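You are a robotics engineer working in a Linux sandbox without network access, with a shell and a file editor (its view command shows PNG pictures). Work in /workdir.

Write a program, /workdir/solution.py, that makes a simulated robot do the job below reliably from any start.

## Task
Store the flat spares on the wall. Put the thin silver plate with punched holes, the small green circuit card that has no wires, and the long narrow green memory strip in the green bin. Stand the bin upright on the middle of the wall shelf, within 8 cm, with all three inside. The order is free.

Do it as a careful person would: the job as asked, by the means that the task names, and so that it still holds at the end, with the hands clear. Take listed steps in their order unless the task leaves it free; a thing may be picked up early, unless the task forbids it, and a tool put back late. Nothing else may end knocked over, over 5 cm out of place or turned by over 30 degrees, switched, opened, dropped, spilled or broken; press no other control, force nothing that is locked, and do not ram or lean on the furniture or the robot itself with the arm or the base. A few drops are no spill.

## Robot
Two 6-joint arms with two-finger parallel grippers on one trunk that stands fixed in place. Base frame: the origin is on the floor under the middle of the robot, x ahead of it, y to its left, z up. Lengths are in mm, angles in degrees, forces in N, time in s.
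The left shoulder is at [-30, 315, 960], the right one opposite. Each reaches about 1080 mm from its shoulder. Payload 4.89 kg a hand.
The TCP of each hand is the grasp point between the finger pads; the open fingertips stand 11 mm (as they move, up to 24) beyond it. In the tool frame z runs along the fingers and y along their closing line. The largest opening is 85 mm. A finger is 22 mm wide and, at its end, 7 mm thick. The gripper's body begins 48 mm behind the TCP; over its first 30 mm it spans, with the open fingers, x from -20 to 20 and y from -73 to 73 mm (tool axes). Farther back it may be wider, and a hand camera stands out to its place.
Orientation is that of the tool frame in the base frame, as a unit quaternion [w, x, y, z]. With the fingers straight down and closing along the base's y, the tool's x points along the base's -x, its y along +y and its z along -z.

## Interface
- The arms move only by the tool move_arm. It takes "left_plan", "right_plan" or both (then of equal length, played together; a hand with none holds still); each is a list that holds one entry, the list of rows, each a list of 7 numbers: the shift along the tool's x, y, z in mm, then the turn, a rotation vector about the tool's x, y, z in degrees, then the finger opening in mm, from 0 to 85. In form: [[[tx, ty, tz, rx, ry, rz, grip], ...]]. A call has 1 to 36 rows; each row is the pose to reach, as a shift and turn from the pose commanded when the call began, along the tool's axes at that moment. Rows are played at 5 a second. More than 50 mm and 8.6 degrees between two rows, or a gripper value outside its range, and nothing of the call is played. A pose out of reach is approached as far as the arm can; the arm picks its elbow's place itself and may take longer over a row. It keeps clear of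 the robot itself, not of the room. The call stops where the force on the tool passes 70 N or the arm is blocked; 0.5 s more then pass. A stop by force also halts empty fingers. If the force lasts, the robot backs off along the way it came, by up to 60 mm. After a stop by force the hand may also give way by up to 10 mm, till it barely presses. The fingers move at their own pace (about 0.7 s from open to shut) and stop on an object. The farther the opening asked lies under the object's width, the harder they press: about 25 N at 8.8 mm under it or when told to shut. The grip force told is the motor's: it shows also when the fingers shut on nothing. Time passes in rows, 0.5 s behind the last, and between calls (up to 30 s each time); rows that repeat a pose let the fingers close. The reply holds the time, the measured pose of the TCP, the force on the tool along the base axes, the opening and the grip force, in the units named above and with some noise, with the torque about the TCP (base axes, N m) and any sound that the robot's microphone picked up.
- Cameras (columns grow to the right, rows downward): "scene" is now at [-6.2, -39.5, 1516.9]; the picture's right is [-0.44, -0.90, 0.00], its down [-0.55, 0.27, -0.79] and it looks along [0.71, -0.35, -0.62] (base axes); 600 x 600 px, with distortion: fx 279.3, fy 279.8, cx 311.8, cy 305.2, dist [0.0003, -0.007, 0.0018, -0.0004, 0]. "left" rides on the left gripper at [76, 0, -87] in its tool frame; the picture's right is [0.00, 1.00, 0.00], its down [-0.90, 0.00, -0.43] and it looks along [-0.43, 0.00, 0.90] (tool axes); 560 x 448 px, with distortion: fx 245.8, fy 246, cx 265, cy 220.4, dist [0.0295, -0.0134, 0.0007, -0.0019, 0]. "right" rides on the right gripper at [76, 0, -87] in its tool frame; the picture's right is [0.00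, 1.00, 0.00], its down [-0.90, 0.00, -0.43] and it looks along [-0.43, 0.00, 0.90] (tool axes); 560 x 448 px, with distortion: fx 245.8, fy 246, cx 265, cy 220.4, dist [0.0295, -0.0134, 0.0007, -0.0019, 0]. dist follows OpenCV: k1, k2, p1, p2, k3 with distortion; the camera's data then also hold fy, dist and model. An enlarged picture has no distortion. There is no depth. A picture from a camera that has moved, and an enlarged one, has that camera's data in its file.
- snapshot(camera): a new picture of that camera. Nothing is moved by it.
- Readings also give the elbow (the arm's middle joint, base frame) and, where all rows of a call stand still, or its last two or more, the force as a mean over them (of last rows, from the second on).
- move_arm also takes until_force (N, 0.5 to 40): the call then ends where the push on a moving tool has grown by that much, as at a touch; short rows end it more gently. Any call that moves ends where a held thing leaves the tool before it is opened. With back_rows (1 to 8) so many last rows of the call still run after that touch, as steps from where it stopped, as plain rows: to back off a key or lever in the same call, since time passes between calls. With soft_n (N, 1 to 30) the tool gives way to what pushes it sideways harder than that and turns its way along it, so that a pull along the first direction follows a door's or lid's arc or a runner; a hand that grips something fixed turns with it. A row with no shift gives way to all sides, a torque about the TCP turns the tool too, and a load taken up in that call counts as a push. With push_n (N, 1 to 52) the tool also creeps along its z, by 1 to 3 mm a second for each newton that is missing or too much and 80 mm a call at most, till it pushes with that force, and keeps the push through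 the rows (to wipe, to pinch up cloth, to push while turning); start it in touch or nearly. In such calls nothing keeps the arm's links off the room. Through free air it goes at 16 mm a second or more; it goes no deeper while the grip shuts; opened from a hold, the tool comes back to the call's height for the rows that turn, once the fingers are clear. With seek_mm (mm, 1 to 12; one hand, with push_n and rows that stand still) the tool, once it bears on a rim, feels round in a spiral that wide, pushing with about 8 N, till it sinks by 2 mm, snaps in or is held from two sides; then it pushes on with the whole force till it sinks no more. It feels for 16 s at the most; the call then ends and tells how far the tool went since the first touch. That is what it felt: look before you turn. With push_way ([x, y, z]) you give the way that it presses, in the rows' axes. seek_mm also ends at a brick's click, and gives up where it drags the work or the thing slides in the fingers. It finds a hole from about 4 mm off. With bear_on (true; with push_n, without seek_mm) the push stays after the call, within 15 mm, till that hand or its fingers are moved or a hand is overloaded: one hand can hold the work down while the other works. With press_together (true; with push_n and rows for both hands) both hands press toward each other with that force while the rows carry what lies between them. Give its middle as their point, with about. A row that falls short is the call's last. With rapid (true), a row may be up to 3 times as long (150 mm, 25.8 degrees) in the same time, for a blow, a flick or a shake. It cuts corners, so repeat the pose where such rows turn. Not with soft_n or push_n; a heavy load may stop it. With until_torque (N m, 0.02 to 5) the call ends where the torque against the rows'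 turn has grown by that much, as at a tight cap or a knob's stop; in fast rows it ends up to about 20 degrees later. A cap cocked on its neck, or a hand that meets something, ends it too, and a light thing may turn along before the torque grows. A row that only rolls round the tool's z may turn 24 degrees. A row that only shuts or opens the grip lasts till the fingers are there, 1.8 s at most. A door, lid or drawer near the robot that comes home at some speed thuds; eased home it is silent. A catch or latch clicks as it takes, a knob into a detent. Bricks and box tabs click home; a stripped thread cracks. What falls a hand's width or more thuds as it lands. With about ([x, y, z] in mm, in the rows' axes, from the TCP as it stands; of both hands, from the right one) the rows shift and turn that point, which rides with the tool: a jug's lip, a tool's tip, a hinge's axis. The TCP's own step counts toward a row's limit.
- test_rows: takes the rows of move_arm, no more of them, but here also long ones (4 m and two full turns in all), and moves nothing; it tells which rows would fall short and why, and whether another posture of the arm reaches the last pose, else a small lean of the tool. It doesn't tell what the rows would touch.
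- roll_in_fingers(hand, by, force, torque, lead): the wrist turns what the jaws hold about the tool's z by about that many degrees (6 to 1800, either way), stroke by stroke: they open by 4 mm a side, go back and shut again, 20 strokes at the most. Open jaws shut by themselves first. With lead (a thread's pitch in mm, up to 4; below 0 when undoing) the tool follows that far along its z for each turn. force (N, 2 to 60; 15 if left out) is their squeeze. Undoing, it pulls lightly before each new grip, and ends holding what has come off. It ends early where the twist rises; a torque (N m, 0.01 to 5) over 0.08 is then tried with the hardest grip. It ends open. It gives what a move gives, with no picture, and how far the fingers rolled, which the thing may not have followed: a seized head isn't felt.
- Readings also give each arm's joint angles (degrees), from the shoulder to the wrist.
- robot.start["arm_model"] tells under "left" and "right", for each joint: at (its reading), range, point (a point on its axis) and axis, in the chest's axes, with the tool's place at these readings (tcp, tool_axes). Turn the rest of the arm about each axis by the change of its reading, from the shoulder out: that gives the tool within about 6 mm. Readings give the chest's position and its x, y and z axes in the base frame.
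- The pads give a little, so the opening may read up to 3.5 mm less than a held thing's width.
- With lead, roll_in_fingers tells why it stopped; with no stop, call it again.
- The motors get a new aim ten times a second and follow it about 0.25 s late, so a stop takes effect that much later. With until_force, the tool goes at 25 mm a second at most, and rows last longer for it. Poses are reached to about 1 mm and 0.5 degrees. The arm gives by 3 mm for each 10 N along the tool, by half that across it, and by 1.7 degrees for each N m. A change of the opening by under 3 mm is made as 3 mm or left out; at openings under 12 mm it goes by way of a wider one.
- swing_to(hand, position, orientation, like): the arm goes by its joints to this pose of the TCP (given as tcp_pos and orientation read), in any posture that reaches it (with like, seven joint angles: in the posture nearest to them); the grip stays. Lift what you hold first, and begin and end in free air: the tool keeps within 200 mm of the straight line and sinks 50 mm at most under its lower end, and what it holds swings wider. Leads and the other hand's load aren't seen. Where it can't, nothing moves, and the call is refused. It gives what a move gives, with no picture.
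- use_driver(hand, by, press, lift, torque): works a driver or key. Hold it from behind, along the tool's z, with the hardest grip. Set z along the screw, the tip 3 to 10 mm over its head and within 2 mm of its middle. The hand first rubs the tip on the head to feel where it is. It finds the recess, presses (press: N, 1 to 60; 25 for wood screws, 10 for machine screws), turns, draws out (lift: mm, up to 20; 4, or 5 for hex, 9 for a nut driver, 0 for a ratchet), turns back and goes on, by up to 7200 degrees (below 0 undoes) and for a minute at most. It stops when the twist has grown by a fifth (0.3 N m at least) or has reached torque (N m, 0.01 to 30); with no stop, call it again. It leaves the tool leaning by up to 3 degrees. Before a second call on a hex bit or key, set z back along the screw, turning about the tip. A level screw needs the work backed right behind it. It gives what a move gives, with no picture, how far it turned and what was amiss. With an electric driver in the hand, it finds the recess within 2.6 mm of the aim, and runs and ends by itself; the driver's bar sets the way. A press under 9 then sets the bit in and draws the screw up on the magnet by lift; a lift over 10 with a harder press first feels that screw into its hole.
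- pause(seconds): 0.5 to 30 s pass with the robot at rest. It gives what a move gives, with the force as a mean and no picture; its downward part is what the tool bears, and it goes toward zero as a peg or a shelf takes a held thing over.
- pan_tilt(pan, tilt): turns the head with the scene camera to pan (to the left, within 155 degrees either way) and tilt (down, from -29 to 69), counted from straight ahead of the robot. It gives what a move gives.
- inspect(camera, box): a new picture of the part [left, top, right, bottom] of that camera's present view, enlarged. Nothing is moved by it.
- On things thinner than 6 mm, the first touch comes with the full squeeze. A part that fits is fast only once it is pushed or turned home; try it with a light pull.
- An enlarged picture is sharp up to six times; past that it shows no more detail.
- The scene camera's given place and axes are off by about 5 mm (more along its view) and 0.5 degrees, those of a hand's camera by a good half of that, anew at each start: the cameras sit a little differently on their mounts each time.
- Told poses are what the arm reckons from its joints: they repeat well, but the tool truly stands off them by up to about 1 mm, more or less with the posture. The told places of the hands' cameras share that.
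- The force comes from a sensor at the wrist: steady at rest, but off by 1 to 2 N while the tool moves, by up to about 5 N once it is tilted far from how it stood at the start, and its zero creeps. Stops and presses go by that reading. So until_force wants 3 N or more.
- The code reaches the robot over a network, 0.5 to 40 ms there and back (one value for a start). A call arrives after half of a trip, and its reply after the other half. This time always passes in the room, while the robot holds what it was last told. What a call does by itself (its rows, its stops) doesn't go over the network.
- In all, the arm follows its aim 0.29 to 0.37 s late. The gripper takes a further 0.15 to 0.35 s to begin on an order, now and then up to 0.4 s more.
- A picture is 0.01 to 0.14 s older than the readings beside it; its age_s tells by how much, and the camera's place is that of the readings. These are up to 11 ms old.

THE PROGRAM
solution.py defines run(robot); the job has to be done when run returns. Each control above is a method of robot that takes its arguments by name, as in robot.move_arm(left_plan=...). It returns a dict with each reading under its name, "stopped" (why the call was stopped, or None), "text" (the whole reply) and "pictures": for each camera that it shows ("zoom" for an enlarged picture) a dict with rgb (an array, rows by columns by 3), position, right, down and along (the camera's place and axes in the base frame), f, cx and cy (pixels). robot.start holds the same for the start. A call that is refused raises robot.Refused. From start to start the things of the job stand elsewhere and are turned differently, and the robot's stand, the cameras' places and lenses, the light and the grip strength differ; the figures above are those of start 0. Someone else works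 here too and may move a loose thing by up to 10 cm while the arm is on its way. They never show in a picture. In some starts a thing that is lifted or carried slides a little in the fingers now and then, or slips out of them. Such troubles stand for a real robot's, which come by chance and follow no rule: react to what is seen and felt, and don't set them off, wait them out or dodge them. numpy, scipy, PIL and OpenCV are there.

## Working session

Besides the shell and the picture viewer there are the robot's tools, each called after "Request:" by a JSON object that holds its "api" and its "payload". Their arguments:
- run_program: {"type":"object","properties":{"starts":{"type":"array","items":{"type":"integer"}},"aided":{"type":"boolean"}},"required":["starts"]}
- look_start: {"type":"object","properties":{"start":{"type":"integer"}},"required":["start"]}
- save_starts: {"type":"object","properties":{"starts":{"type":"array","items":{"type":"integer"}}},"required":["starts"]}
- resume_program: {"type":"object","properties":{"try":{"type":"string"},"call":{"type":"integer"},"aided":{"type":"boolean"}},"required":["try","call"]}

Start 0 reads:
time: 0.0
left_tcp_pos: [386.2, -37.2, 1390.7]
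left_orientation: [0.0, 0.0, 1.0, 0.001]
left_ft_force: [0.0, 0.0, 0.0]
left_wrist_torque: [0.0, 0.0, 0.0]
left_gripper_width: 85.3
left_finger_force: 0.1
left_joint angles: [40.7, 25.0, 0.0, 17.9, 42.8, 90.0, 40.8]
left_elbow: [190.9, 298.1, 1345.0]
right_tcp_pos: [300.1, -367.6, 1368.2]
right_orientation: [0.001, 0.0, 1.0, -0.001]
right_ft_force: [0.0, 0.0, 0.0]
right_wrist_torque: [0.0, 0.0, 0.0]
right_gripper_width: 85.3
right_finger_force: 0.0
right_joint angles: [-20.7, -25.4, 0.0, 72.7, 47.4, 90.1, -20.7]
right_elbow: [-108.0, -349.1, 1344.0]
chest position: [-0.0, 0.0, 960.1]
chest axes: [[1.0, 0.0002, 0.0], [-0.0002, 1.0, 0.0], [0.0, 0.0, 1.0]]
head pan, tilt: [-26.3, 38.1]
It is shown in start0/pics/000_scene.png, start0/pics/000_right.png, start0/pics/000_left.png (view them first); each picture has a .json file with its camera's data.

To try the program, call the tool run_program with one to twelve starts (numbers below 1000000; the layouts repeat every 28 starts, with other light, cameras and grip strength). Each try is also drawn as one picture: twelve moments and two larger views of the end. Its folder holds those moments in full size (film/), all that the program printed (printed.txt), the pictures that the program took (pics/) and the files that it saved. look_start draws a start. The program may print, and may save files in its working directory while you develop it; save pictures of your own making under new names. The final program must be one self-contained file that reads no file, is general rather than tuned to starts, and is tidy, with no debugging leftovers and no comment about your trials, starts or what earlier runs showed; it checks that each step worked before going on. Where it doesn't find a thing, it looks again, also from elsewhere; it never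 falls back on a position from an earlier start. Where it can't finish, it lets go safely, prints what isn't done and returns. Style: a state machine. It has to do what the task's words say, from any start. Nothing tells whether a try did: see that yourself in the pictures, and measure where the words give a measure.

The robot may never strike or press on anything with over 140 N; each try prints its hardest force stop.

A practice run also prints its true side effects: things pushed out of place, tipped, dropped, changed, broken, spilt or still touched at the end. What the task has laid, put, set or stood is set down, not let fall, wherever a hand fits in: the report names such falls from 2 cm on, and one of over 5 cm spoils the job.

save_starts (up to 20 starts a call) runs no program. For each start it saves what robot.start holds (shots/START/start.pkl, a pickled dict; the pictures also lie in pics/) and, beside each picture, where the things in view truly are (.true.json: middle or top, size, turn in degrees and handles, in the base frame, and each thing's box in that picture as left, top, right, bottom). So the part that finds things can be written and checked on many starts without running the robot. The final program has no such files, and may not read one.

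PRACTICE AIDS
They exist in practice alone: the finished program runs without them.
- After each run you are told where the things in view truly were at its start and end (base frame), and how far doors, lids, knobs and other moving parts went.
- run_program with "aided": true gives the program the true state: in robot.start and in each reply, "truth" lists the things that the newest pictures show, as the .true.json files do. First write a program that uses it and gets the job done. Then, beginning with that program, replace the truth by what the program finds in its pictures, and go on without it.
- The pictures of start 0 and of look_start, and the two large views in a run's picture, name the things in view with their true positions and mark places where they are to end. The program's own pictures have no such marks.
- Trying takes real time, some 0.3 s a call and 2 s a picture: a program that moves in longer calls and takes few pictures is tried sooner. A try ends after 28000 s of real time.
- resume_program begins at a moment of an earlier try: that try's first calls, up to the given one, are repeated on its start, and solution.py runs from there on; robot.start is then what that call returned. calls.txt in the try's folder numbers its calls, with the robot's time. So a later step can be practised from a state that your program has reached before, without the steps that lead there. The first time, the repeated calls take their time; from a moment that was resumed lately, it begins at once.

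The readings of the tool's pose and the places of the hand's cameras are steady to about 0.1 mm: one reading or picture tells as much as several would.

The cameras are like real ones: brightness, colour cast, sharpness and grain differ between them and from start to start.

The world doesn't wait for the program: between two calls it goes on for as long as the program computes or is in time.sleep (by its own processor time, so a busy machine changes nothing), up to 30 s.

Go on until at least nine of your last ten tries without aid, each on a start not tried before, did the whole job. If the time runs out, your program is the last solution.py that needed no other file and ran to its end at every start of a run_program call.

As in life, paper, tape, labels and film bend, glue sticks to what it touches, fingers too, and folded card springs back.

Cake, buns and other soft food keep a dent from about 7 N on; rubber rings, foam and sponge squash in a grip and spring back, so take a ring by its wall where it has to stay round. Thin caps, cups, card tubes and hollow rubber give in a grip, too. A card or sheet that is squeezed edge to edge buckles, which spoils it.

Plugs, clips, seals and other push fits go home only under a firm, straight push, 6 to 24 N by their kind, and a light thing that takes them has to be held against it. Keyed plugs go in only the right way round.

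```bash
cd /workdir; ls -laR . | head -50; cat start0/pics/*.json; nproc; free -g; python3 -c "import cv2, numpy, scipy; print(cv2.__version__, numpy.__version__, scipy.__version__)"; pip list 2>/dev/null
```

```text
.:
total 16
drwxr-xr-x  4 agent agent 4096 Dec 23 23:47 .
drwxr-xr-x 22 root  root  4096 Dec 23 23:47 ..
drwxr-xr-x  2 agent agent 4096 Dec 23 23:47 pics
drwxr-xr-x  3 agent agent 4096 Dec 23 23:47 start0

./pics:
total 8
drwxr-xr-x 2 agent agent 4096 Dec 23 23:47 .
drwxr-xr-x 4 agent agent 4096 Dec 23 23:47 ..

./start0:
total 12
drwxr-xr-x 3 agent agent 4096 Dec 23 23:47 .
drwxr-xr-x 4 agent agent 4096 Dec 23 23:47 ..
drwxr-xr-x 2 agent agent 4096 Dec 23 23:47 pics

./start0/pics:
total 1100
drwxr-xr-x 2 agent agent   4096 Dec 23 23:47 .
drwxr-xr-x 3 agent agent   4096 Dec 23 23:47 ..
-rw-r--r-- 1 agent agent    272 Jan  1  1970 000_left.json
-rw-r--r-- 1 agent agent 291310 Jan  1  1970 000_left.png
-rw-r--r-- 1 agent agent    273 Jan  1  1970 000_right.json
-rw-r--r-- 1 agent agent 366984 Jan  1  1970 000_right.png
-rw-r--r-- 1 agent agent    274 Jan  1  1970 000_scene.json
-rw-r--r-- 1 agent agent 439135 Jan  1  1970 000_scene.png
{"position": [310.3, -38.1, 1477.8], "right": [-0.0003, 1.0, 0.0004], "down": [0.9034, 0.0001, 0.4288], "along": [0.4288, 0.0004, -0.9034], "f": 245.8, "cx": 265.0, "cy": 220.4, "fy": 246.0, "dist": [0.0295, -0.0134, 0.0007, -0.0019, 0], "model": "radial", "age_s": 0.019}{"position": [224.1, -367.6, 1454.9], "right": [0.0002, 1.0, -0.0028], "down": [0.9024, 0.001, 0.4309], "along": [0.4309, -0.0025, -0.9024], "f": 245.8, "cx": 265.0, "cy": 220.4, "fy": 246.0, "dist": [0.0295, -0.0134, 0.0007, -0.0019, 0], "model": "radial", "age_s": 0.042}{"position": [-6.2, -39.5, 1516.9], "right": [-0.4429, -0.8966, 0.0], "down": [-0.5537, 0.2735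, -0.7865], "along": [0.7052, -0.3484, -0.6176], "f": 279.3, "cx": 311.8, "cy": 305.2, "fy": 279.8, "dist": [0.0003, -0.007, 0.0018, -0.0004, 0], "model": "radial", "age_s": 0.049}2
               total        used        free      shared  buff/cache   available
Mem:               3           0           3           0           0           3
Swap:              0           0           0
4.12.0 2.3.5 1.16.1
```

View /workdir/start0/pics/000_scene.png

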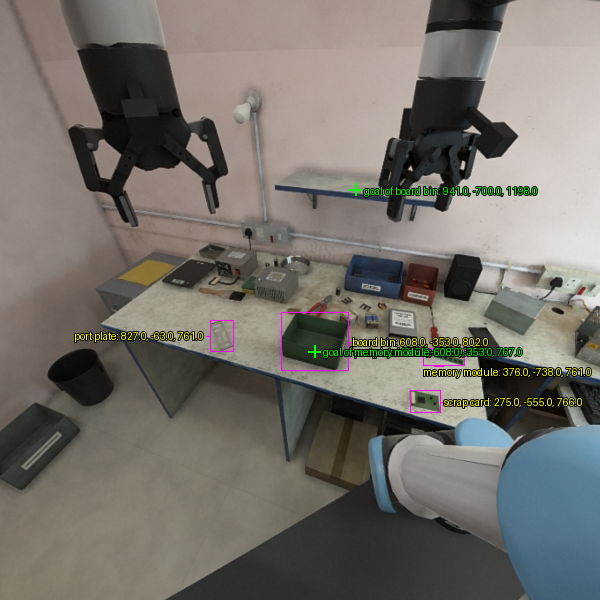

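View /workdir/start0/pics/000_right.png

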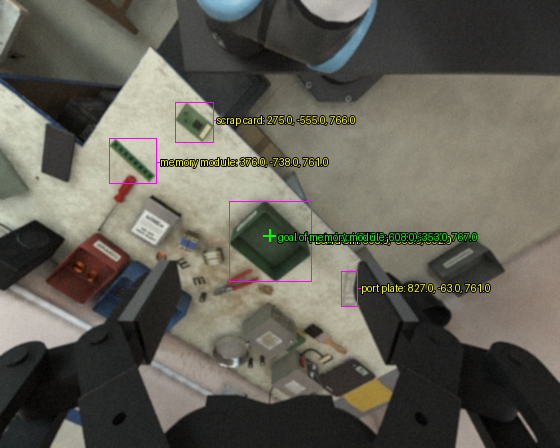

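View /workdir/start0/pics/000_left.png

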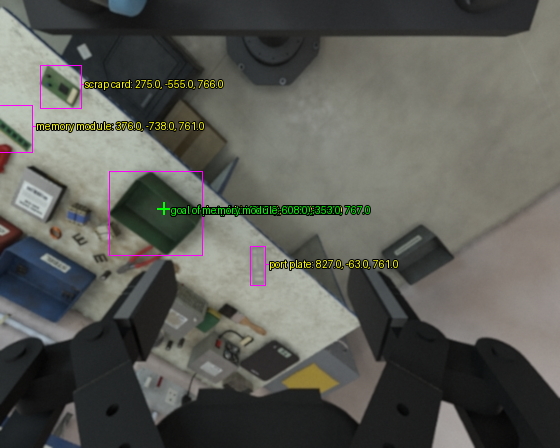

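Request:
{"api": "save_starts", "payload": {"starts": [0,1,2,3,4,5,6,7,8,9,10,11,12,13]}}

```text
shots/0: start.pkl, pics/000_scene.true.json, pics/000_right.true.json, pics/000_left.true.json
shots/1: start.pkl, pics/000_scene.true.json, pics/000_right.true.json, pics/000_left.true.json
shots/2: start.pkl, pics/000_scene.true.json, pics/000_right.true.json, pics/000_left.true.json
shots/3: start.pkl, pics/000_scene.true.json, pics/000_right.true.json, pics/000_left.true.json
shots/4: start.pkl, pics/000_scene.true.json, pics/000_right.true.json, pics/000_left.true.json
shots/5: start.pkl, pics/000_scene.true.json, pics/000_right.true.json, pics/000_left.true.json
shots/6: start.pkl, pics/000_scene.true.json, pics/000_right.true.json, pics/000_left.true.json
shots/7: start.pkl, pics/000_scene.true.json, pics/000_right.true.json, pics/000_left.true.json
shots/8: start.pkl, pics/000_scene.true.json, pics/000_right.true.json, pics/000_left.true.json
shots/9: start.pkl, pics/000_scene.true.json, pics/000_right.true.json, pics/000_left.true.json
shots/10: start.pkl, pics/000_scene.true.json, pics/000_right.true.json, pics/000_left.true.json
shots/11: start.pkl, pics/000_scene.true.json, pics/000_right.true.json, pics/000_left.true.json
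shots/12: start.pkl, pics/000_scene.true.json, pics/000_right.true.json, pics/000_left.true.json
shots/13: start.pkl, pics/000_scene.true.json, pics/000_right.true.json, pics/000_left.true.json
```

Request:
{"api": "save_starts", "payload": {"starts": [14,15,16,17,18,19,20,21,22,23,24,25,26,27]}}

```text
shots/14: start.pkl, pics/000_scene.true.json, pics/000_right.true.json, pics/000_left.true.json
shots/15: start.pkl, pics/000_scene.true.json, pics/000_right.true.json, pics/000_left.true.json
shots/16: start.pkl, pics/000_scene.true.json, pics/000_right.true.json, pics/000_left.true.json
shots/17: start.pkl, pics/000_scene.true.json, pics/000_right.true.json, pics/000_left.true.json
shots/18: start.pkl, pics/000_scene.true.json, pics/000_right.true.json, pics/000_left.true.json
shots/19: start.pkl, pics/000_scene.true.json, pics/000_right.true.json, pics/000_left.true.json
shots/20: start.pkl, pics/000_scene.true.json, pics/000_right.true.json, pics/000_left.true.json
shots/21: start.pkl, pics/000_scene.true.json, pics/000_right.true.json, pics/000_left.true.json
shots/22: start.pkl, pics/000_scene.true.json, pics/000_right.true.json, pics/000_left.true.json
shots/23: start.pkl, pics/000_scene.true.json, pics/000_right.true.json, pics/000_left.true.json
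shots/24: start.pkl, pics/000_scene.true.json, pics/000_right.true.json, pics/000_left.true.json
shots/25: start.pkl, pics/000_scene.true.json, pics/000_right.true.json, pics/000_left.true.json
shots/26: start.pkl, pics/000_scene.true.json, pics/000_right.true.json, pics/000_left.true.json
shots/27: start.pkl, pics/000_scene.true.json, pics/000_right.true.json, pics/000_left.true.json
```

```bash
cd /workdir; ls shots/0 shots/0/pics; cat shots/0/pics/000_scene.true.json; echo; cat shots/1/pics/000_scene.true.json; echo; python3 -c "
import pickle,pprint
d=pickle.load(open('shots/0/start.pkl','rb'))
for k,v in d.items():
    if k=='pictures':
        for c,p in v.items(): print(c,{a:(b if a!='rgb' else b.shape) for a,b in p.items()})
    else: print(k,':',v)
"
```

```text
shots/0:
pics
start.pkl

shots/0/pics:
000_left.json
000_left.png
000_left.true.json
000_right.json
000_right.png
000_right.true.json
000_scene.json
000_scene.png
000_scene.true.json
{"time_s": 0.0, "things": [{"name": "port plate", "centre": [827.0, -63.0, 761.0], "size": [48.0, 158.0, 3.0], "yaw": -88.0, "tilt": 0, "foot_top_z": [760.0, 763.0], "box": [210, 320, 233, 351]}, {"name": "board bin", "centre": [608.0, -353.0, 802.0], "size": [150.0, 200.0, 85.0], "yaw": -45.0, "tilt": 0, "foot_top_z": [760.0, 845.0], "box": [281, 312, 348, 370]}, {"name": "scrap card", "centre": [275.0, -555.0, 766.0], "size": [85.0, 55.0, 13.0], "yaw": -130.0, "tilt": 0, "foot_top_z": [760.0, 773.0], "box": [410, 390, 440, 412]}, {"name": "memory module", "centre": [376.0, -738.0, 761.0], "size": [133.0, 30.0, 2.0], "yaw": 41.0, "tilt": 0, "foot_top_z": [760.0, 762.0], "box": [423, 348, 464, 365]}, {"name": "parts shelf", "top": [934.0, -693.0, 1198.0], "size": [560.0, 180.0], "yaw": -135.0}]}
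{"time_s": 0.0, "things": [{"name": "port plate", "centre": [401.0, 150.0, 761.0], "size": [48.0, 158.0, 3.0], "yaw": -86.0, "tilt": 0, "foot_top_z": [760.0, 763.0], "box": [196, 406, 220, 472]}, {"name": "board bin", "centre": [430.0, -170.0, 802.0], "size": [150.0, 200.0, 85.0], "yaw": 0.0, "tilt": 0, "foot_top_z": [760.0, 845.0], "box": [284, 353, 372, 431]}, {"name": "scrap card", "centre": [334.0, -469.0, 766.0], "size": [85.0, 55.0, 13.0], "yaw": -7.0, "tilt": 0, "foot_top_z": [760.0, 773.0], "box": [424, 390, 457, 421]}, {"name": "memory module", "centre": [323.0, -369.0, 761.0], "size": [133.0, 30.0, 2.0], "yaw": 143.0, "tilt": 0, "foot_top_z": [760.0, 762.0], "box": [398, 395, 418, 443]}, {"name": "parts shelf", "top": [900.0, -180.0, 1198.0], "size": [560.0, 180.0], "yaw": -90.0}]}
stopped : None
text : time: 0.0
left_tcp_pos: [386.2, -37.2, 1390.7]
left_orientation: [0.0, 0.0, 1.0, 0.001]
left_ft_force: [0.0, 0.0, 0.0]
left_wrist_torque: [0.0, 0.0, 0.0]
left_gripper_width: 85.3
left_finger_force: 0.1
left_joint angles: [40.7, 25.0, 0.0, 17.9, 42.8, 90.0, 40.8]
left_elbow: [190.9, 298.1, 1345.0]
right_tcp_pos: [300.1, -367.6, 1368.2]
right_orientation: [0.001, 0.0, 1.0, -0.001]
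right_ft_force: [0.0, 0.0, 0.0]
right_wrist_torque: [0.0, 0.0, 0.0]
right_gripper_width: 85.3
right_finger_force: 0.0
right_joint angles: [-20.7, -25.4, 0.0, 72.7, 47.4, 90.1, -20.7]
right_elbow: [-108.0, -349.1, 1344.0]
chest position: [-0.0, 0.0, 960.1]
chest axes: [[1.0, 0.0002, 0.0], [-0.0002, 1.0, 0.0], [0.0, 0.0, 1.0]]
head pan, tilt: [-26.3, 38.1]
time : 0.0
left_tcp_pos : [386.2, -37.2, 1390.7]
left_orientation : [0.0, 0.0, 1.0, 0.001]
left_ft_force : [0.0, 0.0, 0.0]
left_wrist_torque : [0.0, 0.0, 0.0]
left_gripper_width : 85.3
left_finger_force : 0.1
left_joint angles : [40.7, 25.0, 0.0, 17.9, 42.8, 90.0, 40.8]
left_elbow : [190.9, 298.1, 1345.0]
right_tcp_pos : [300.1, -367.6, 1368.2]
right_orientation : [0.001, 0.0, 1.0, -0.001]
right_ft_force : [0.0, 0.0, 0.0]
right_wrist_torque : [0.0, 0.0, 0.0]
right_gripper_width : 85.3
right_finger_force : 0.0
right_joint angles : [-20.7, -25.4, 0.0, 72.7, 47.4, 90.1, -20.7]
right_elbow : [-108.0, -349.1, 1344.0]
chest position : [-0.0, 0.0, 960.1]
chest axes : [[1.0, 0.0002, 0.0], [-0.0002, 1.0, 0.0], [0.0, 0.0, 1.0]]
head pan, tilt : [-26.3, 38.1]
scene {'position': array([  -6.2,  -39.5, 1516.9]), 'right': array([-0.4429, -0.8966,  0.    ]), 'down': array([-0.5537,  0.2735, -0.7865]), 'along': array([ 0.7052, -0.3484, -0.6176]), 'f': 279.3, 'cx': 311.8, 'cy': 305.2, 'fy': 279.8, 'dist': array([ 0.0003, -0.007 ,  0.0018, -0.0004,  0.    ]), 'model': 'radial', 'age_s': 0.049, 'rgb': (600, 600, 3)}
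right {'position': array([ 224.1, -367.6, 1454.9]), 'right': array([ 2.0e-04,  1.0e+00, -2.8e-03]), 'down': array([0.9024, 0.001 , 0.4309]), 'along': array([ 0.4309, -0.0025, -0.9024]), 'f': 245.8, 'cx': 265.0, 'cy': 220.4, 'fy': 246.0, 'dist': array([ 0.0295, -0.0134,  0.0007, -0.0019,  0.    ]), 'model': 'radial', 'age_s': 0.042, 'rgb': (448, 560, 3)}
left {'position': array([ 310.3,  -38.1, 1477.8]), 'right': array([-3.e-04,  1.e+00,  4.e-04]), 'down': array([9.034e-01, 1.000e-04, 4.288e-01]), 'along': array([ 4.288e-01,  4.000e-04, -9.034e-01]), 'f': 245.8, 'cx': 265.0, 'cy': 220.4, 'fy': 246.0, 'dist': array([ 0.0295, -0.0134,  0.0007, -0.0019,  0.    ]), 'model': 'radial', 'age_s': 0.019, 'rgb': (448, 560, 3)}
arm_model : {'left': {'at': [40.71, 24.95, 0.0, 17.91, 42.82, 90.03, 40.75], 'range': [[-170.0, 170.0], [-95.0, 112.0], [0.0, 0.0], [2.0, 164.0], [-66.0, 273.0], [-170.0, 170.0], [-175.0, 175.0]], 'point': [[60.0, 420.0, 0.0], [-30.0, 315.4, 0.0], [-30.0, 315.4, 0.0], [191.3, 297.7, 385.3], [393.5, 123.8, 672.6], [310.6, 27.5, 672.6], [386.4, -37.6, 572.6]], 'axis': [[0.0, 0.0, -1.0], [0.6523, 0.758, 0.0], [0.0, 0.0, 0.0], [0.6523, 0.758, 0.0], [-0.6523, -0.758, 0.0], [0.758, -0.6523, -0.0008], [0.0003, -0.0009, 1.0]], 'slides': [False, False, False, False, False, False, False], 'tcp': [386.3, -37.5, 430.5], 'tool_axes': [[-1.0, -0.0007, 0.0003], [-0.0007, 1.0, 0.0009], [-0.0003, 0.0009, -1.0]]}, 'right': {'at': [-20.72, -25.42, 0.0, 72.67, 47.39, 90.08, -20.73], 'range': [[-170.0, 170.0], [-95.0, 112.0], [0.0, 0.0], [2.0, 164.0], [-66.0, 273.0], [-170.0, 170.0], [-175.0, 175.0]], 'point': [[60.0, -420.0, 0.0], [108.8, -290.9, 0.0], [108.8, -290.9, 0.0], [-108.1, -348.9, 383.9], [161.1, -450.8, 649.9], [206.0, -332.0, 649.9], [299.7, -367.6, 550.2]], 'axis':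 [[0.0, 0.0, 1.0], [0.3537, 0.9353, 0.0], [0.0, 0.0, 0.0], [0.3537, 0.9353, 0.0], [-0.3537, -0.9353, 0.0], [-0.9353, 0.3537, -0.0024], [0.0017, -0.0022, -1.0]], 'slides': [False, False, False, False, False, False, False], 'tcp': [300.0, -367.9, 408.1], 'tool_axes': [[-1.0, -0.0003, -0.0017], [-0.0003, 1.0, -0.0022], [0.0017, -0.0022, -1.0]]}}
```

```bash
cd /workdir; cat > tab.py <<'E'
import json,pickle,numpy as np
for s in range(28):
    T={}
    for c in ['scene','left','right']:
        for t in json.load(open(f'shots/{s}/pics/000_{c}.true.json'))['things']:
            T.setdefault(t['name'],t)
    d=pickle.load(open(f'shots/{s}/start.pkl','rb'))
    print(s, d['head pan, tilt'], d['left_tcp_pos'], d['right_tcp_pos'], d['chest position'], round(d['pictures']['scene']['f']), round(d['pictures']['left']['f']))
    sh=T.get('parts shelf')
    a=np.radians(sh['yaw']+90); R=np.array([[np.cos(a),np.sin(a)],[-np.sin(a),np.cos(a)]])
    print('    robot in shelf frame',(R@(-np.array(sh['top'][:2]))).round(), -sh['yaw']-90)
    for n,t in T.items():
        p=t.get('centre',t.get('top'))
        print('    ',n,p,t['size'],t['yaw'],'| shelf frame',(R@(np.array(p[:2])-sh['top'][:2])).round(), t['yaw']-sh['yaw']-90)
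E
python3 tab.py; python3 -c "
from PIL import Image
for k in range(0,28,9):
    W=Image.new('RGB',(1800,1800))
    for i in range(9):
        if k+i<28: W.paste(Image.open(f'shots/{k+i}/pics/000_scene.png'),(i%3*600,i//3*600))
    W.save(f'pics/m{k}.png')
"
```

```text
0 [-26.3, 38.1] [386.2, -37.2, 1390.7] [300.1, -367.6, 1368.2] [-0.0, 0.0, 960.1] 279 246
    robot in shelf frame [-1150.  -170.] 45.0
     port plate [827.0, -63.0, 761.0] [48.0, 158.0, 3.0] -88.0 | shelf frame [-521.  370.] -43.0
     board bin [608.0, -353.0, 802.0] [150.0, 200.0, 85.0] -45.0 | shelf frame [-471.   10.] 0.0
     scrap card [275.0, -555.0, 766.0] [85.0, 55.0, 13.0] -130.0 | shelf frame [-564. -368.] -85.0
     memory module [376.0, -738.0, 761.0] [133.0, 30.0, 2.0] 41.0 | shelf frame [-363. -426.] 86.0
     parts shelf [934.0, -693.0, 1198.0] [560.0, 180.0] -135.0 | shelf frame [0. 0.] -90.0
1 [-13.9, 42.1] [387.2, 25.9, 1367.9] [339.8, -331.5, 1367.4] [0.2, -0.1, 960.1] 297 246
    robot in shelf frame [-900.  180.] 0.0
     port plate [401.0, 150.0, 761.0] [48.0, 158.0, 3.0] -86.0 | shelf frame [-499.  330.] -86.0
     board bin [430.0, -170.0, 802.0] [150.0, 200.0, 85.0] 0.0 | shelf frame [-470.   10.] 0.0
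     scrap card [334.0, -469.0, 766.0] [85.0, 55.0, 13.0] -7.0 | shelf frame [-566. -289.] -7.0
     memory module [323.0, -369.0, 761.0] [133.0, 30.0, 2.0] 143.0 | shelf frame [-577. -189.] 143.0
     parts shelf [900.0, -180.0, 1198.0] [560.0, 180.0] -90.0 | shelf frame [0. 0.] -90.0
2 [-18.4, 41.5] [386.8, -30.2, 1367.6] [284.5, -379.3, 1403.8] [-0.0, -0.2, 960.0] 260 246
    robot in shelf frame [-850.  230.] 0.0
     port plate [406.0, 2.0, 761.0] [48.0, 158.0, 3.0] -120.0 | shelf frame [-444.  232.] -120.0
     board bin [380.0, -220.0, 802.0] [150.0, 200.0, 85.0] 0.0 | shelf frame [-470.   10.] 0.0
     scrap card [454.0, -533.0, 766.0] [85.0, 55.0, 13.0] -139.0 | shelf frame [-396. -303.] -139.0
     memory module [406.0, -666.0, 761.0] [133.0, 30.0, 2.0] -13.0 | shelf frame [-444. -436.] -13.0
     parts shelf [850.0, -230.0, 1198.0] [560.0, 180.0] -90.0 | shelf frame [0. 0.] -90.0
3 [-20.8, 37.0] [387.9, 15.5, 1368.0] [311.5, -358.6, 1415.9] [-0.0, 0.0, 960.1] 272 246
    robot in shelf frame [-900.  180.] 0.0
     port plate [522.0, 85.0, 761.0] [48.0, 158.0, 3.0] 160.0 | shelf frame [-378.  265.] 160.0
     board bin [430.0, -170.0, 802.0] [150.0, 200.0, 85.0] 0.0 | shelf frame [-470.   10.] 0.0
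     scrap card [506.0, -331.0, 766.0] [85.0, 55.0, 13.0] 158.0 | shelf frame [-394. -151.] 158.0
     memory module [412.0, -454.0, 761.0] [133.0, 30.0, 2.0] 16.0 | shelf frame [-488. -274.] 16.0
     parts shelf [900.0, -180.0, 1198.0] [560.0, 180.0] -90.0 | shelf frame [0. 0.] -90.0
4 [-17.8, 42.5] [387.0, -27.7, 1367.9] [309.5, -359.5, 1367.7] [0.2, 0.1, 960.1] 275 246
    robot in shelf frame [-900.  180.] 0.0
     port plate [423.0, 99.0, 761.0] [48.0, 158.0, 3.0] 33.0 | shelf frame [-477.  279.] 33.0
     board bin [430.0, -170.0, 802.0] [150.0, 200.0, 85.0] 0.0 | shelf frame [-470.   10.] 0.0
     scrap card [391.0, -616.0, 766.0] [85.0, 55.0, 13.0] 93.0 | shelf frame [-509. -436.] 93.0
     memory module [379.0, -505.0, 761.0] [133.0, 30.0, 2.0] 37.0 | shelf frame [-521. -325.] 37.0
     parts shelf [900.0, -180.0, 1198.0] [560.0, 180.0] -90.0 | shelf frame [0. 0.] -90.0
5 [-14.8, 45.2] [387.5, -17.4, 1368.2] [354.0, -316.1, 1367.6] [0.1, 0.1, 960.0] 261 246
    robot in shelf frame [-900.  180.] 0.0
     port plate [375.0, 209.0, 761.0] [48.0, 158.0, 3.0] 153.0 | shelf frame [-525.  389.] 153.0
     board bin [430.0, -170.0, 802.0] [150.0, 200.0, 85.0] 0.0 | shelf frame [-470.   10.] 0.0
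     scrap card [357.0, -352.0, 766.0] [85.0, 55.0, 13.0] -141.0 | shelf frame [-543. -172.] -141.0
     memory module [335.0, -494.0, 761.0] [133.0, 30.0, 2.0] -1.0 | shelf frame [-565. -314.] -1.0
     parts shelf [900.0, -180.0, 1198.0] [560.0, 180.0] -90.0 | shelf frame [0. 0.] -90.0
6 [-15.9, 39.0] [387.1, -28.4, 1368.2] [299.8, -367.1, 1368.2] [-0.2, -0.1, 960.0] 281 246
    robot in shelf frame [-900.  180.] 0.0
     port plate [443.0, 155.0, 761.0] [48.0, 158.0, 3.0] 135.0 | shelf frame [-457.  335.] 135.0
     board bin [430.0, -170.0, 802.0] [150.0, 200.0, 85.0] 0.0 | shelf frame [-470.   10.] 0.0
     scrap card [465.0, -406.0, 766.0] [85.0, 55.0, 13.0] -105.0 | shelf frame [-435. -226.] -105.0
     memory module [333.0, -500.0, 761.0] [133.0, 30.0, 2.0] -67.0 | shelf frame [-567. -320.] -67.0
     parts shelf [900.0, -180.0, 1198.0] [560.0, 180.0] -90.0 | shelf frame [0. 0.] -90.0
7 [-13.2, 41.4] [387.7, 10.1, 1367.5] [244.4, -301.7, 1396.4] [-0.1, -0.1, 959.9] 313 246
    robot in shelf frame [-900.  180.] 0.0
     port plate [442.0, 84.0, 761.0] [48.0, 158.0, 3.0] 128.0 | shelf frame [-458.  264.] 128.0
     board bin [430.0, -170.0, 802.0] [150.0, 200.0, 85.0] 0.0 | shelf frame [-470.   10.] 0.0
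     scrap card [449.0, -399.0, 766.0] [85.0, 55.0, 13.0] -23.0 | shelf frame [-451. -219.] -23.0
     memory module [345.0, -406.0, 761.0] [133.0, 30.0, 2.0] 63.0 | shelf frame [-555. -226.] 63.0
     parts shelf [900.0, -180.0, 1198.0] [560.0, 180.0] -90.0 | shelf frame [0. 0.] -90.0
8 [-30.9, 32.5] [386.0, -39.0, 1367.6] [274.7, -386.3, 1403.6] [0.0, -0.2, 960.1] 276 246
    robot in shelf frame [-1150.  -170.] 45.0
     port plate [860.0, -181.0, 761.0] [48.0, 158.0, 3.0] 142.0 | shelf frame [-414.  310.] 187.0
     board bin [608.0, -353.0, 802.0] [150.0, 200.0, 85.0] -45.0 | shelf frame [-471.   10.] 0.0
     scrap card [385.0, -445.0, 766.0] [85.0, 55.0, 13.0] -7.0 | shelf frame [-564. -213.] 38.0
     memory module [254.0, -623.0, 761.0] [133.0, 30.0, 2.0] -46.0 | shelf frame [-530. -431.] -1.0
     parts shelf [934.0, -693.0, 1198.0] [560.0, 180.0] -135.0 | shelf frame [0. 0.] -90.0
9 [-26.0, 35.6] [384.9, -49.3, 1368.0] [261.6, -395.1, 1405.6] [0.2, -0.0, 960.3] 317 246
    robot in shelf frame [-1150.  -170.] 45.0
     port plate [815.0, -119.0, 761.0] [48.0, 158.0, 3.0] 162.0 | shelf frame [-489.  322.] 207.0
     board bin [608.0, -354.0, 802.0] [150.0, 200.0, 85.0] -45.0 | shelf frame [-470.   10.] 0.0
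     scrap card [419.0, -637.0, 766.0] [85.0, 55.0, 13.0] 46.0 | shelf frame [-403. -324.] 91.0
     memory module [381.0, -457.0, 761.0] [133.0, 30.0, 2.0] 76.0 | shelf frame [-557. -223.] 121.0
     parts shelf [933.0, -693.0, 1198.0] [560.0, 180.0] -135.0 | shelf frame [0. 0.] -90.0
10 [-21.2, 42.8] [387.5, -18.0, 1367.7] [318.2, -351.6, 1411.8] [-0.0, 0.1, 960.0] 272 246
    robot in shelf frame [-900.  180.] 0.0
     port plate [426.0, 142.0, 761.0] [48.0, 158.0, 3.0] -38.0 | shelf frame [-474.  322.] -38.0
     board bin [430.0, -170.0, 802.0] [150.0, 200.0, 85.0] 0.0 | shelf frame [-470.   10.] 0.0
     scrap card [332.0, -596.0, 766.0] [85.0, 55.0, 13.0] 18.0 | shelf frame [-568. -416.] 18.0
     memory module [329.0, -466.0, 761.0] [133.0, 30.0, 2.0] -57.0 | shelf frame [-571. -286.] -57.0
     parts shelf [900.0, -180.0, 1198.0] [560.0, 180.0] -90.0 | shelf frame [0. 0.] -90.0
11 [-30.5, 38.6] [387.7, -22.8, 1368.0] [282.3, -381.5, 1368.4] [0.1, -0.1, 960.1] 277 246
    robot in shelf frame [-1150.  -170.] 45.0
     port plate [849.0, -128.0, 761.0] [48.0, 158.0, 3.0] 118.0 | shelf frame [-460.  339.] 163.0
     board bin [608.0, -353.0, 802.0] [150.0, 200.0, 85.0] -45.0 | shelf frame [-471.   10.] 0.0
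     scrap card [417.0, -662.0, 766.0] [85.0, 55.0, 13.0] -128.0 | shelf frame [-387. -344.] -83.0
     memory module [314.0, -498.0, 761.0] [133.0, 30.0, 2.0] -91.0 | shelf frame [-576. -301.] -46.0
     parts shelf [934.0, -693.0, 1198.0] [560.0, 180.0] -135.0 | shelf frame [0. 0.] -90.0
12 [-15.0, 42.0] [387.7, 18.4, 1367.5] [306.5, -362.3, 1422.4] [-0.1, 0.1, 960.0] 328 246
    robot in shelf frame [-850.  130.] 0.0
     port plate [426.0, 232.0, 761.0] [48.0, 158.0, 3.0] 40.0 | shelf frame [-424.  362.] 40.0
     board bin [380.0, -120.0, 802.0] [150.0, 200.0, 85.0] 0.0 | shelf frame [-470.   10.] 0.0
     scrap card [419.0, -599.0, 766.0] [85.0, 55.0, 13.0] -53.0 | shelf frame [-431. -469.] -53.0
     memory module [446.0, -430.0, 761.0] [133.0, 30.0, 2.0] 97.0 | shelf frame [-404. -300.] 97.0
     parts shelf [850.0, -130.0, 1198.0] [560.0, 180.0] -90.0 | shelf frame [0. 0.] -90.0
13 [-10.9, 42.5] [384.1, 53.7, 1368.1] [302.7, -244.0, 1413.1] [-0.2, -0.1, 960.1] 321 246
    robot in shelf frame [-850.  130.] 0.0
     port plate [349.0, 171.0, 761.0] [48.0, 158.0, 3.0] -138.0 | shelf frame [-501.  301.] -138.0
     board bin [380.0, -120.0, 802.0] [150.0, 200.0, 85.0] 0.0 | shelf frame [-470.   10.] 0.0
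     scrap card [389.0, -461.0, 766.0] [85.0, 55.0, 13.0] 56.0 | shelf frame [-461. -331.] 56.0
     memory module [277.0, -315.0, 761.0] [133.0, 30.0, 2.0] -104.0 | shelf frame [-573. -185.] -104.0
     parts shelf [850.0, -130.0, 1198.0] [560.0, 180.0] -90.0 | shelf frame [0. 0.] -90.0
14 [-17.4, 47.4] [386.4, 34.8, 1367.6] [352.5, -317.7, 1367.3] [-0.1, 0.0, 960.1] 256 246
    robot in shelf frame [-850.  130.] 0.0
     port plate [315.0, 266.0, 761.0] [48.0, 158.0, 3.0] 87.0 | shelf frame [-535.  396.] 87.0
     board bin [380.0, -120.0, 802.0] [150.0, 200.0, 85.0] 0.0 | shelf frame [-470.   10.] 0.0
     scrap card [316.0, -560.0, 766.0] [85.0, 55.0, 13.0] -155.0 | shelf frame [-534. -430.] -155.0
     memory module [373.0, -382.0, 761.0] [133.0, 30.0, 2.0] 1.0 | shelf frame [-477. -252.] 1.0
     parts shelf [850.0, -130.0, 1198.0] [560.0, 180.0] -90.0 | shelf frame [0. 0.] -90.0
15 [-11.7, 43.5] [387.8, 15.6, 1367.6] [330.2, -339.7, 1368.4] [-0.1, 0.0, 959.9] 271 246
    robot in shelf frame [-850.  130.] 0.0
     port plate [349.0, 222.0, 761.0] [48.0, 158.0, 3.0] 129.0 | shelf frame [-501.  352.] 129.0
     board bin [380.0, -120.0, 802.0] [150.0, 200.0, 85.0] 0.0 | shelf frame [-470.   10.] 0.0
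     scrap card [386.0, -539.0, 766.0] [85.0, 55.0, 13.0] -15.0 | shelf frame [-464. -409.] -15.0
     memory module [309.0, -260.0, 761.0] [133.0, 30.0, 2.0] -3.0 | shelf frame [-541. -130.] -3.0
     parts shelf [850.0, -130.0, 1198.0] [560.0, 180.0] -90.0 | shelf frame [0. 0.] -90.0
16 [-23.4, 40.9] [386.2, -35.6, 1367.6] [321.1, -349.2, 1368.1] [0.1, 0.1, 959.9] 261 246
    robot in shelf frame [-850.  230.] 0.0
     port plate [380.0, -19.0, 761.0] [48.0, 158.0, 3.0] 156.0 | shelf frame [-470.  211.] 156.0
     board bin [380.0, -220.0, 802.0] [150.0, 200.0, 85.0] 0.0 | shelf frame [-470.   10.] 0.0
     scrap card [273.0, -581.0, 766.0] [85.0, 55.0, 13.0] 21.0 | shelf frame [-577. -351.] 21.0
     memory module [455.0, -475.0, 761.0] [133.0, 30.0, 2.0] 123.0 | shelf frame [-395. -245.] 123.0
     parts shelf [850.0, -230.0, 1198.0] [560.0, 180.0] -90.0 | shelf frame [0. 0.] -90.0
17 [-1.2, 44.2] [377.8, 88.8, 1406.8] [329.1, -206.6, 1367.9] [0.0, -0.1, 960.0] 260 246
    robot in shelf frame [-900.   80.] 0.0
     port plate [358.0, 176.0, 761.0] [48.0, 158.0, 3.0] 31.0 | shelf frame [-542.  256.] 31.0
     board bin [430.0, -70.0, 802.0] [150.0, 200.0, 85.0] 0.0 | shelf frame [-470.   10.] 0.0
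     scrap card [344.0, -288.0, 766.0] [85.0, 55.0, 13.0] -140.0 | shelf frame [-556. -208.] -140.0
     memory module [455.0, -345.0, 761.0] [133.0, 30.0, 2.0] -85.0 | shelf frame [-445. -265.] -85.0
     parts shelf [900.0, -80.0, 1198.0] [560.0, 180.0] -90.0 | shelf frame [0. 0.] -90.0
18 [-13.1, 44.0] [387.9, 15.2, 1368.0] [350.0, -320.2, 1367.6] [-0.0, -0.1, 959.9] 261 246
    robot in shelf frame [-850.  130.] 0.0
     port plate [331.0, 259.0, 761.0] [48.0, 158.0, 3.0] 27.0 | shelf frame [-519.  389.] 27.0
     board bin [380.0, -120.0, 802.0] [150.0, 200.0, 85.0] 0.0 | shelf frame [-470.   10.] 0.0
     scrap card [306.0, -525.0, 766.0] [85.0, 55.0, 13.0] 63.0 | shelf frame [-544. -395.] 63.0
     memory module [288.0, -324.0, 761.0] [133.0, 30.0, 2.0] -97.0 | shelf frame [-562. -194.] -97.0
     parts shelf [850.0, -130.0, 1198.0] [560.0, 180.0] -90.0 | shelf frame [0. 0.] -90.0
19 [-19.3, 38.3] [383.3, -59.8, 1367.3] [326.1, -344.3, 1405.5] [0.0, -0.0, 960.1] 276 246
    robot in shelf frame [-900.  180.] 0.0
     port plate [476.0, 52.0, 761.0] [48.0, 158.0, 3.0] 51.0 | shelf frame [-424.  232.] 51.0
     board bin [430.0, -170.0, 802.0] [150.0, 200.0, 85.0] 0.0 | shelf frame [-470.   10.] 0.0
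     scrap card [425.0, -594.0, 766.0] [85.0, 55.0, 13.0] 163.0 | shelf frame [-475. -414.] 163.0
     memory module [359.0, -426.0, 761.0] [133.0, 30.0, 2.0] -134.0 | shelf frame [-541. -246.] -134.0
     parts shelf [900.0, -180.0, 1198.0] [560.0, 180.0] -90.0 | shelf frame [0. 0.] -90.0
20 [-14.5, 42.1] [387.8, -10.2, 1368.0] [347.8, -322.7, 1367.0] [0.1, -0.3, 959.9] 324 246
    robot in shelf frame [-900.  180.] 0.0
     port plate [397.0, 229.0, 761.0] [48.0, 158.0, 3.0] -77.0 | shelf frame [-503.  409.] -77.0
     board bin [430.0, -170.0, 802.0] [150.0, 200.0, 85.0] 0.0 | shelf frame [-470.   10.] 0.0
     scrap card [498.0, -598.0, 766.0] [85.0, 55.0, 13.0] -33.0 | shelf frame [-402. -418.] -33.0
     memory module [355.0, -410.0, 761.0] [133.0, 30.0, 2.0] 149.0 | shelf frame [-545. -230.] 149.0
     parts shelf [900.0, -180.0, 1198.0] [560.0, 180.0] -90.0 | shelf frame [0. 0.] -90.0
21 [-12.0, 43.6] [387.3, -23.5, 1367.8] [357.1, -312.8, 1367.4] [0.1, 0.0, 960.0] 260 246
    robot in shelf frame [-900.  180.] 0.0
     port plate [410.0, 215.0, 761.0] [48.0, 158.0, 3.0] -131.0 | shelf frame [-490.  395.] -131.0
     board bin [430.0, -170.0, 802.0] [150.0, 200.0, 85.0] 0.0 | shelf frame [-470.   10.] 0.0
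     scrap card [352.0, -502.0, 766.0] [85.0, 55.0, 13.0] 34.0 | shelf frame [-548. -322.] 34.0
     memory module [493.0, -524.0, 761.0] [133.0, 30.0, 2.0] 62.0 | shelf frame [-407. -344.] 62.0
     parts shelf [900.0, -180.0, 1198.0] [560.0, 180.0] -90.0 | shelf frame [0. 0.] -90.0
22 [-17.5, 43.8] [386.3, -37.8, 1367.7] [307.6, -361.3, 1367.9] [0.1, 0.0, 960.1] 274 246
    robot in shelf frame [-850.  130.] 0.0
     port plate [363.0, 217.0, 761.0] [48.0, 158.0, 3.0] 46.0 | shelf frame [-487.  347.] 46.0
     board bin [380.0, -120.0, 802.0] [150.0, 200.0, 85.0] 0.0 | shelf frame [-470.   10.] 0.0
     scrap card [295.0, -557.0, 766.0] [85.0, 55.0, 13.0] 68.0 | shelf frame [-555. -427.] 68.0
     memory module [345.0, -386.0, 761.0] [133.0, 30.0, 2.0] 146.0 | shelf frame [-505. -256.] 146.0
     parts shelf [850.0, -130.0, 1198.0] [560.0, 180.0] -90.0 | shelf frame [0. 0.] -90.0
23 [-14.7, 40.0] [386.2, -37.7, 1367.7] [295.3, -371.4, 1419.3] [-0.0, 0.1, 959.9] 323 246Traceback (most recent call last):
  File "/workdir/tab.py", line 10, in <module>
    a=np.radians(sh['yaw']+90); R=np.array([[np.cos(a),np.sin(a)],[-np.sin(a),np.cos(a)]])
                 ~~^^^^^^^
TypeError: 'NoneType' object is not subscriptable
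```

View /workdir/pics/m0.png

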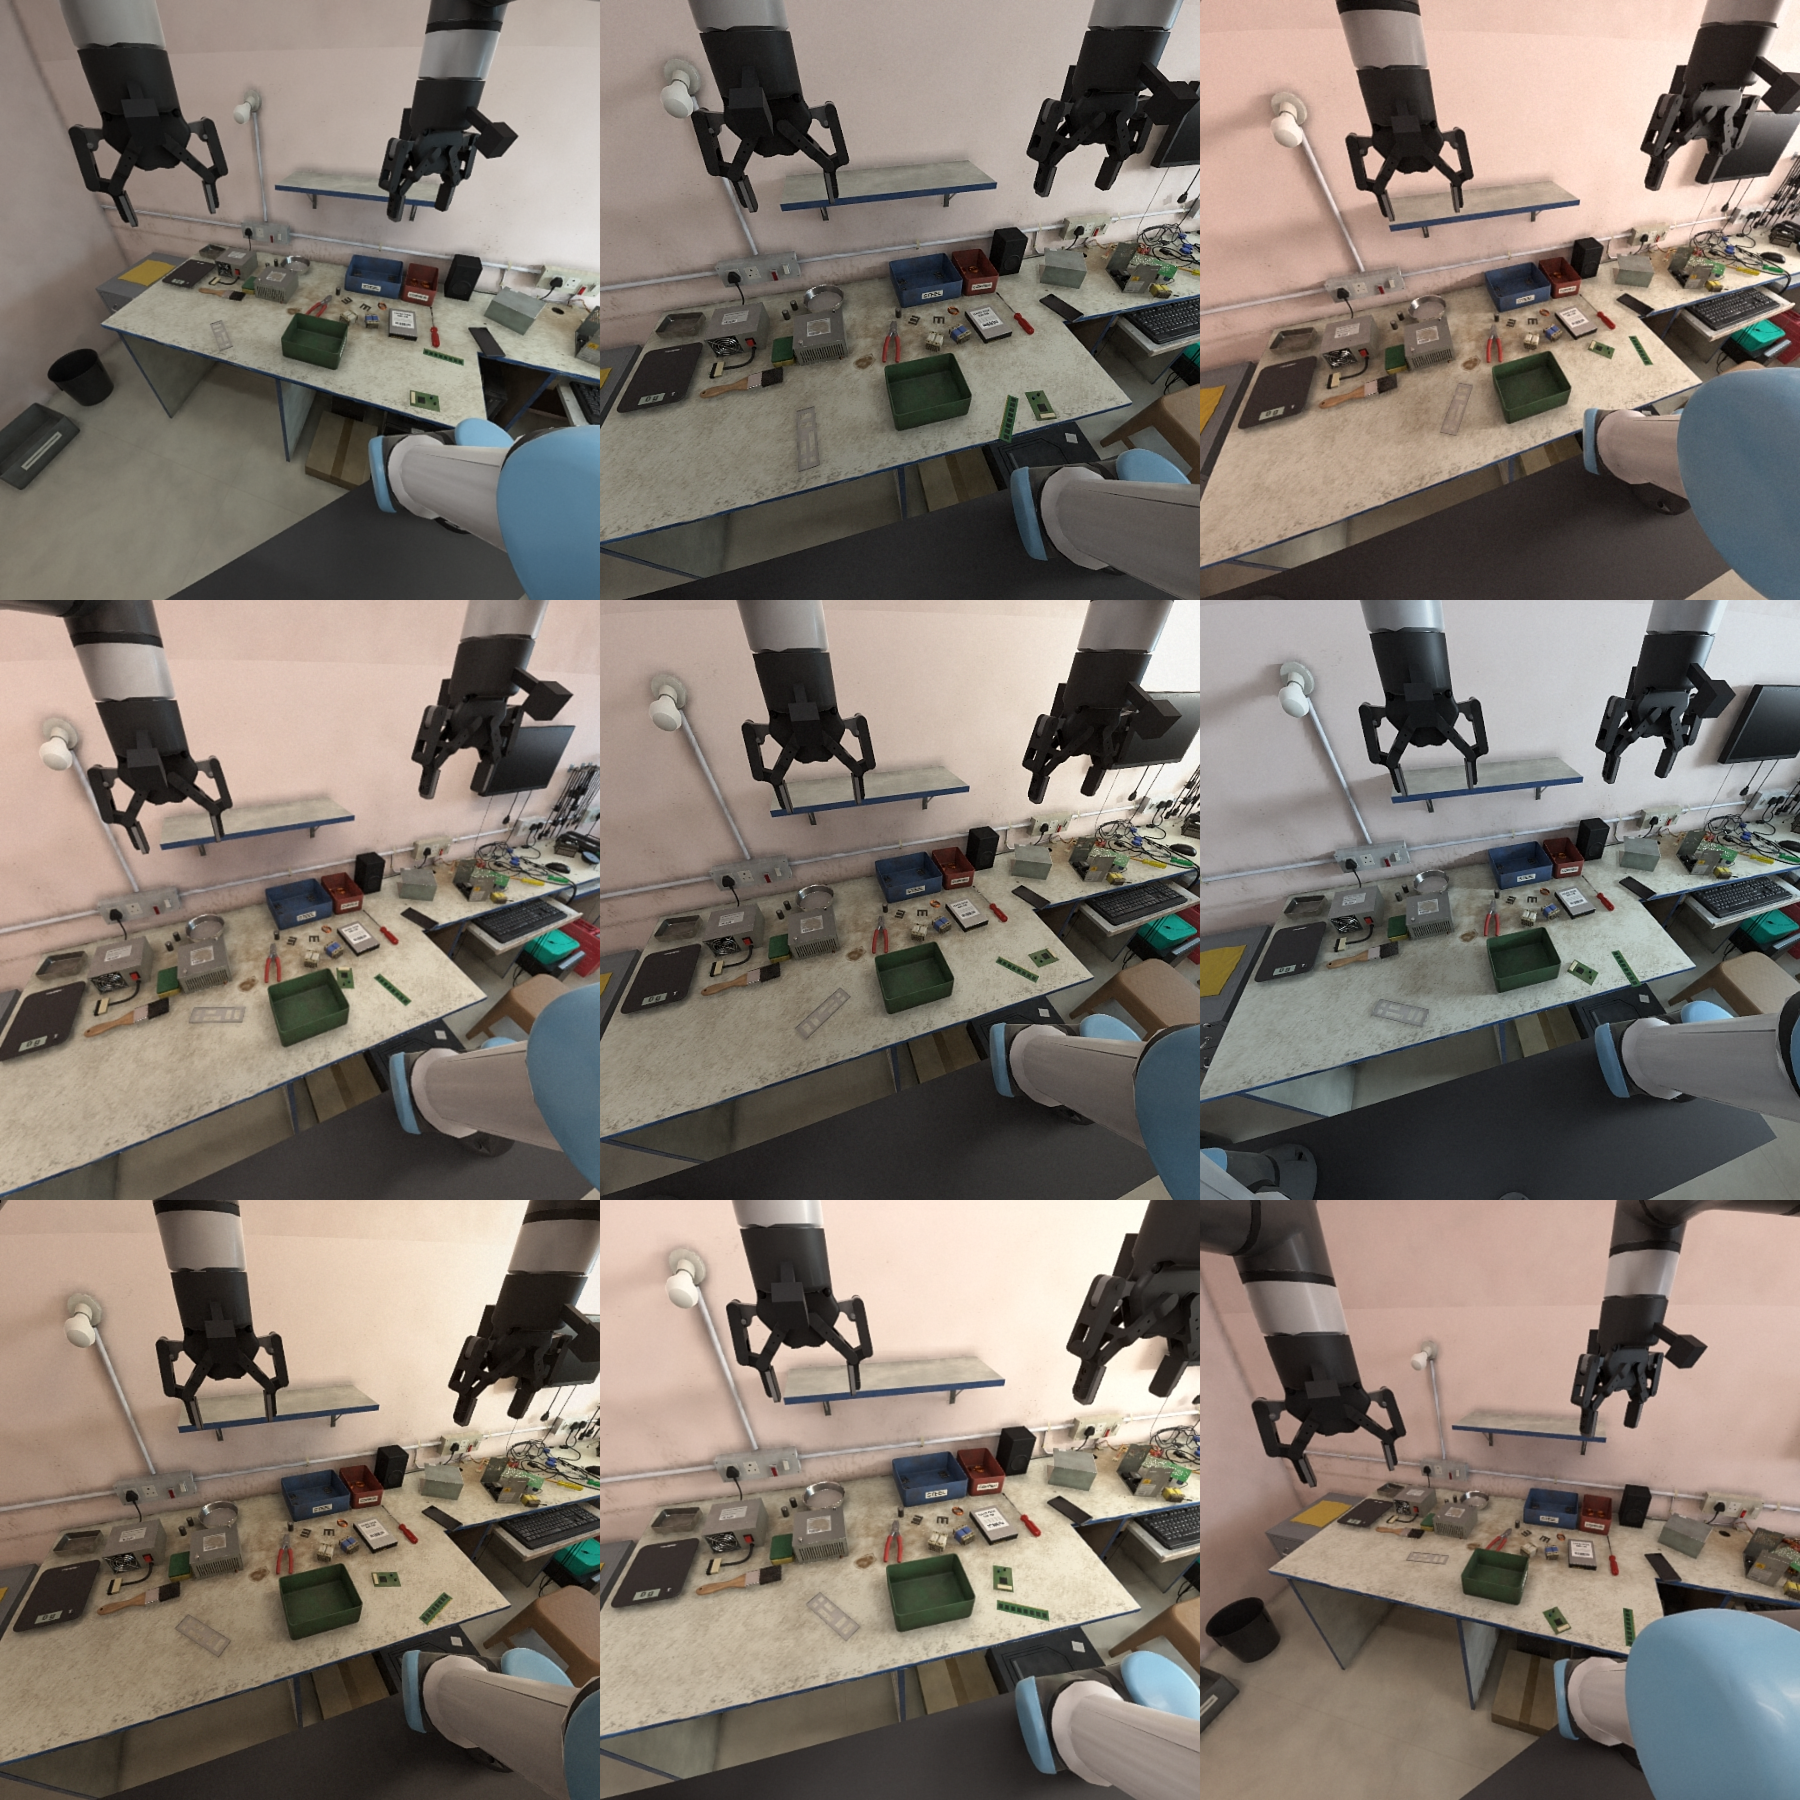

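```bash
cd /workdir; sed -i 's/range(28)/range(23,28)/; s/    sh=T.get(.parts shelf.)/    sh=T.get("parts shelf",dict(yaw=-90,top=[0,0,0]))/' tab.py; python3 tab.py; python3 -c "
from PIL import Image
W=Image.new('RGB',(1680,896))
for i,s in enumerate([1,5,9]):
    W.paste(Image.open(f'shots/{s}/pics/000_left.png'),(i*560,0))
    W.paste(Image.open(f'shots/{s}/pics/000_right.png'),(i*560,448))
W.save(f'pics/h.png')
"
```

```text
23 [-14.7, 40.0] [386.2, -37.7, 1367.7] [295.3, -371.4, 1419.3] [-0.0, 0.1, 959.9] 323 246
    robot in shelf frame [0. 0.] 0
     port plate [420.0, 236.0, 761.0] [48.0, 158.0, 3.0] 17.0 | shelf frame [420. 236.] 17.0
     board bin [430.0, -170.0, 802.0] [150.0, 200.0, 85.0] 0.0 | shelf frame [ 430. -170.] 0.0
     scrap card [318.0, -561.0, 766.0] [85.0, 55.0, 13.0] -180.0 | shelf frame [ 318. -561.] -180.0
     memory module [505.0, -476.0, 761.0] [133.0, 30.0, 2.0] -104.0 | shelf frame [ 505. -476.] -104.0
24 [-18.2, 34.3] [388.0, -8.7, 1367.4] [300.0, -367.7, 1368.5] [0.0, -0.0, 959.8] 321 246
    robot in shelf frame [-1150.  -170.] 45.0
     port plate [775.0, -86.0, 761.0] [48.0, 158.0, 3.0] -120.0 | shelf frame [-542.  317.] -75.0
     board bin [608.0, -353.0, 802.0] [150.0, 200.0, 85.0] -45.0 | shelf frame [-471.   10.] 0.0
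     scrap card [453.0, -471.0, 766.0] [85.0, 55.0, 13.0] -109.0 | shelf frame [-497. -183.] -64.0
     memory module [380.0, -414.0, 761.0] [133.0, 30.0, 2.0] -137.0 | shelf frame [-589. -194.] -92.0
     parts shelf [934.0, -693.0, 1198.0] [560.0, 180.0] -135.0 | shelf frame [0. 0.] -90.0
25 [-4.8, 44.3] [387.0, 28.8, 1368.0] [332.1, -339.7, 1368.5] [-0.0, -0.1, 960.0] 279 246
    robot in shelf frame [-850.  130.] 0.0
     port plate [469.0, 72.0, 761.0] [48.0, 158.0, 3.0] -123.0 | shelf frame [-381.  202.] -123.0
     board bin [380.0, -120.0, 802.0] [150.0, 200.0, 85.0] 0.0 | shelf frame [-470.   10.] 0.0
     scrap card [456.0, -327.0, 766.0] [85.0, 55.0, 13.0] 169.0 | shelf frame [-394. -197.] 169.0
     memory module [296.0, -319.0, 761.0] [133.0, 30.0, 2.0] 112.0 | shelf frame [-554. -189.] 112.0
     parts shelf [850.0, -130.0, 1198.0] [560.0, 180.0] -90.0 | shelf frame [0. 0.] -90.0
26 [-9.1, 41.7] [387.2, 19.2, 1368.3] [373.5, -292.3, 1367.4] [-0.0, -0.0, 960.1] 266 246
    robot in shelf frame [-850.  130.] 0.0
     port plate [340.0, 212.0, 761.0] [48.0, 158.0, 3.0] 61.0 | shelf frame [-510.  342.] 61.0
     board bin [380.0, -120.0, 802.0] [150.0, 200.0, 85.0] 0.0 | shelf frame [-470.   10.] 0.0
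     scrap card [451.0, -463.0, 766.0] [85.0, 55.0, 13.0] -14.0 | shelf frame [-399. -333.] -14.0
     memory module [352.0, -343.0, 761.0] [133.0, 30.0, 2.0] 172.0 | shelf frame [-498. -213.] 172.0
     parts shelf [850.0, -130.0, 1198.0] [560.0, 180.0] -90.0 | shelf frame [0. 0.] -90.0
27 [-9.5, 44.3] [388.0, 9.3, 1368.0] [329.4, -342.1, 1368.6] [-0.1, 0.2, 960.1] 282 246
    robot in shelf frame [-850.  130.] 0.0
     port plate [423.0, 122.0, 761.0] [48.0, 158.0, 3.0] 80.0 | shelf frame [-427.  252.] 80.0
     board bin [380.0, -120.0, 802.0] [150.0, 200.0, 85.0] 0.0 | shelf frame [-470.   10.] 0.0
     scrap card [428.0, -467.0, 766.0] [85.0, 55.0, 13.0] 154.0 | shelf frame [-422. -337.] 154.0
     memory module [362.0, -360.0, 761.0] [133.0, 30.0, 2.0] -54.0 | shelf frame [-488. -230.] -54.0
     parts shelf [850.0, -130.0, 1198.0] [560.0, 180.0] -90.0 | shelf frame [0. 0.] -90.0
```

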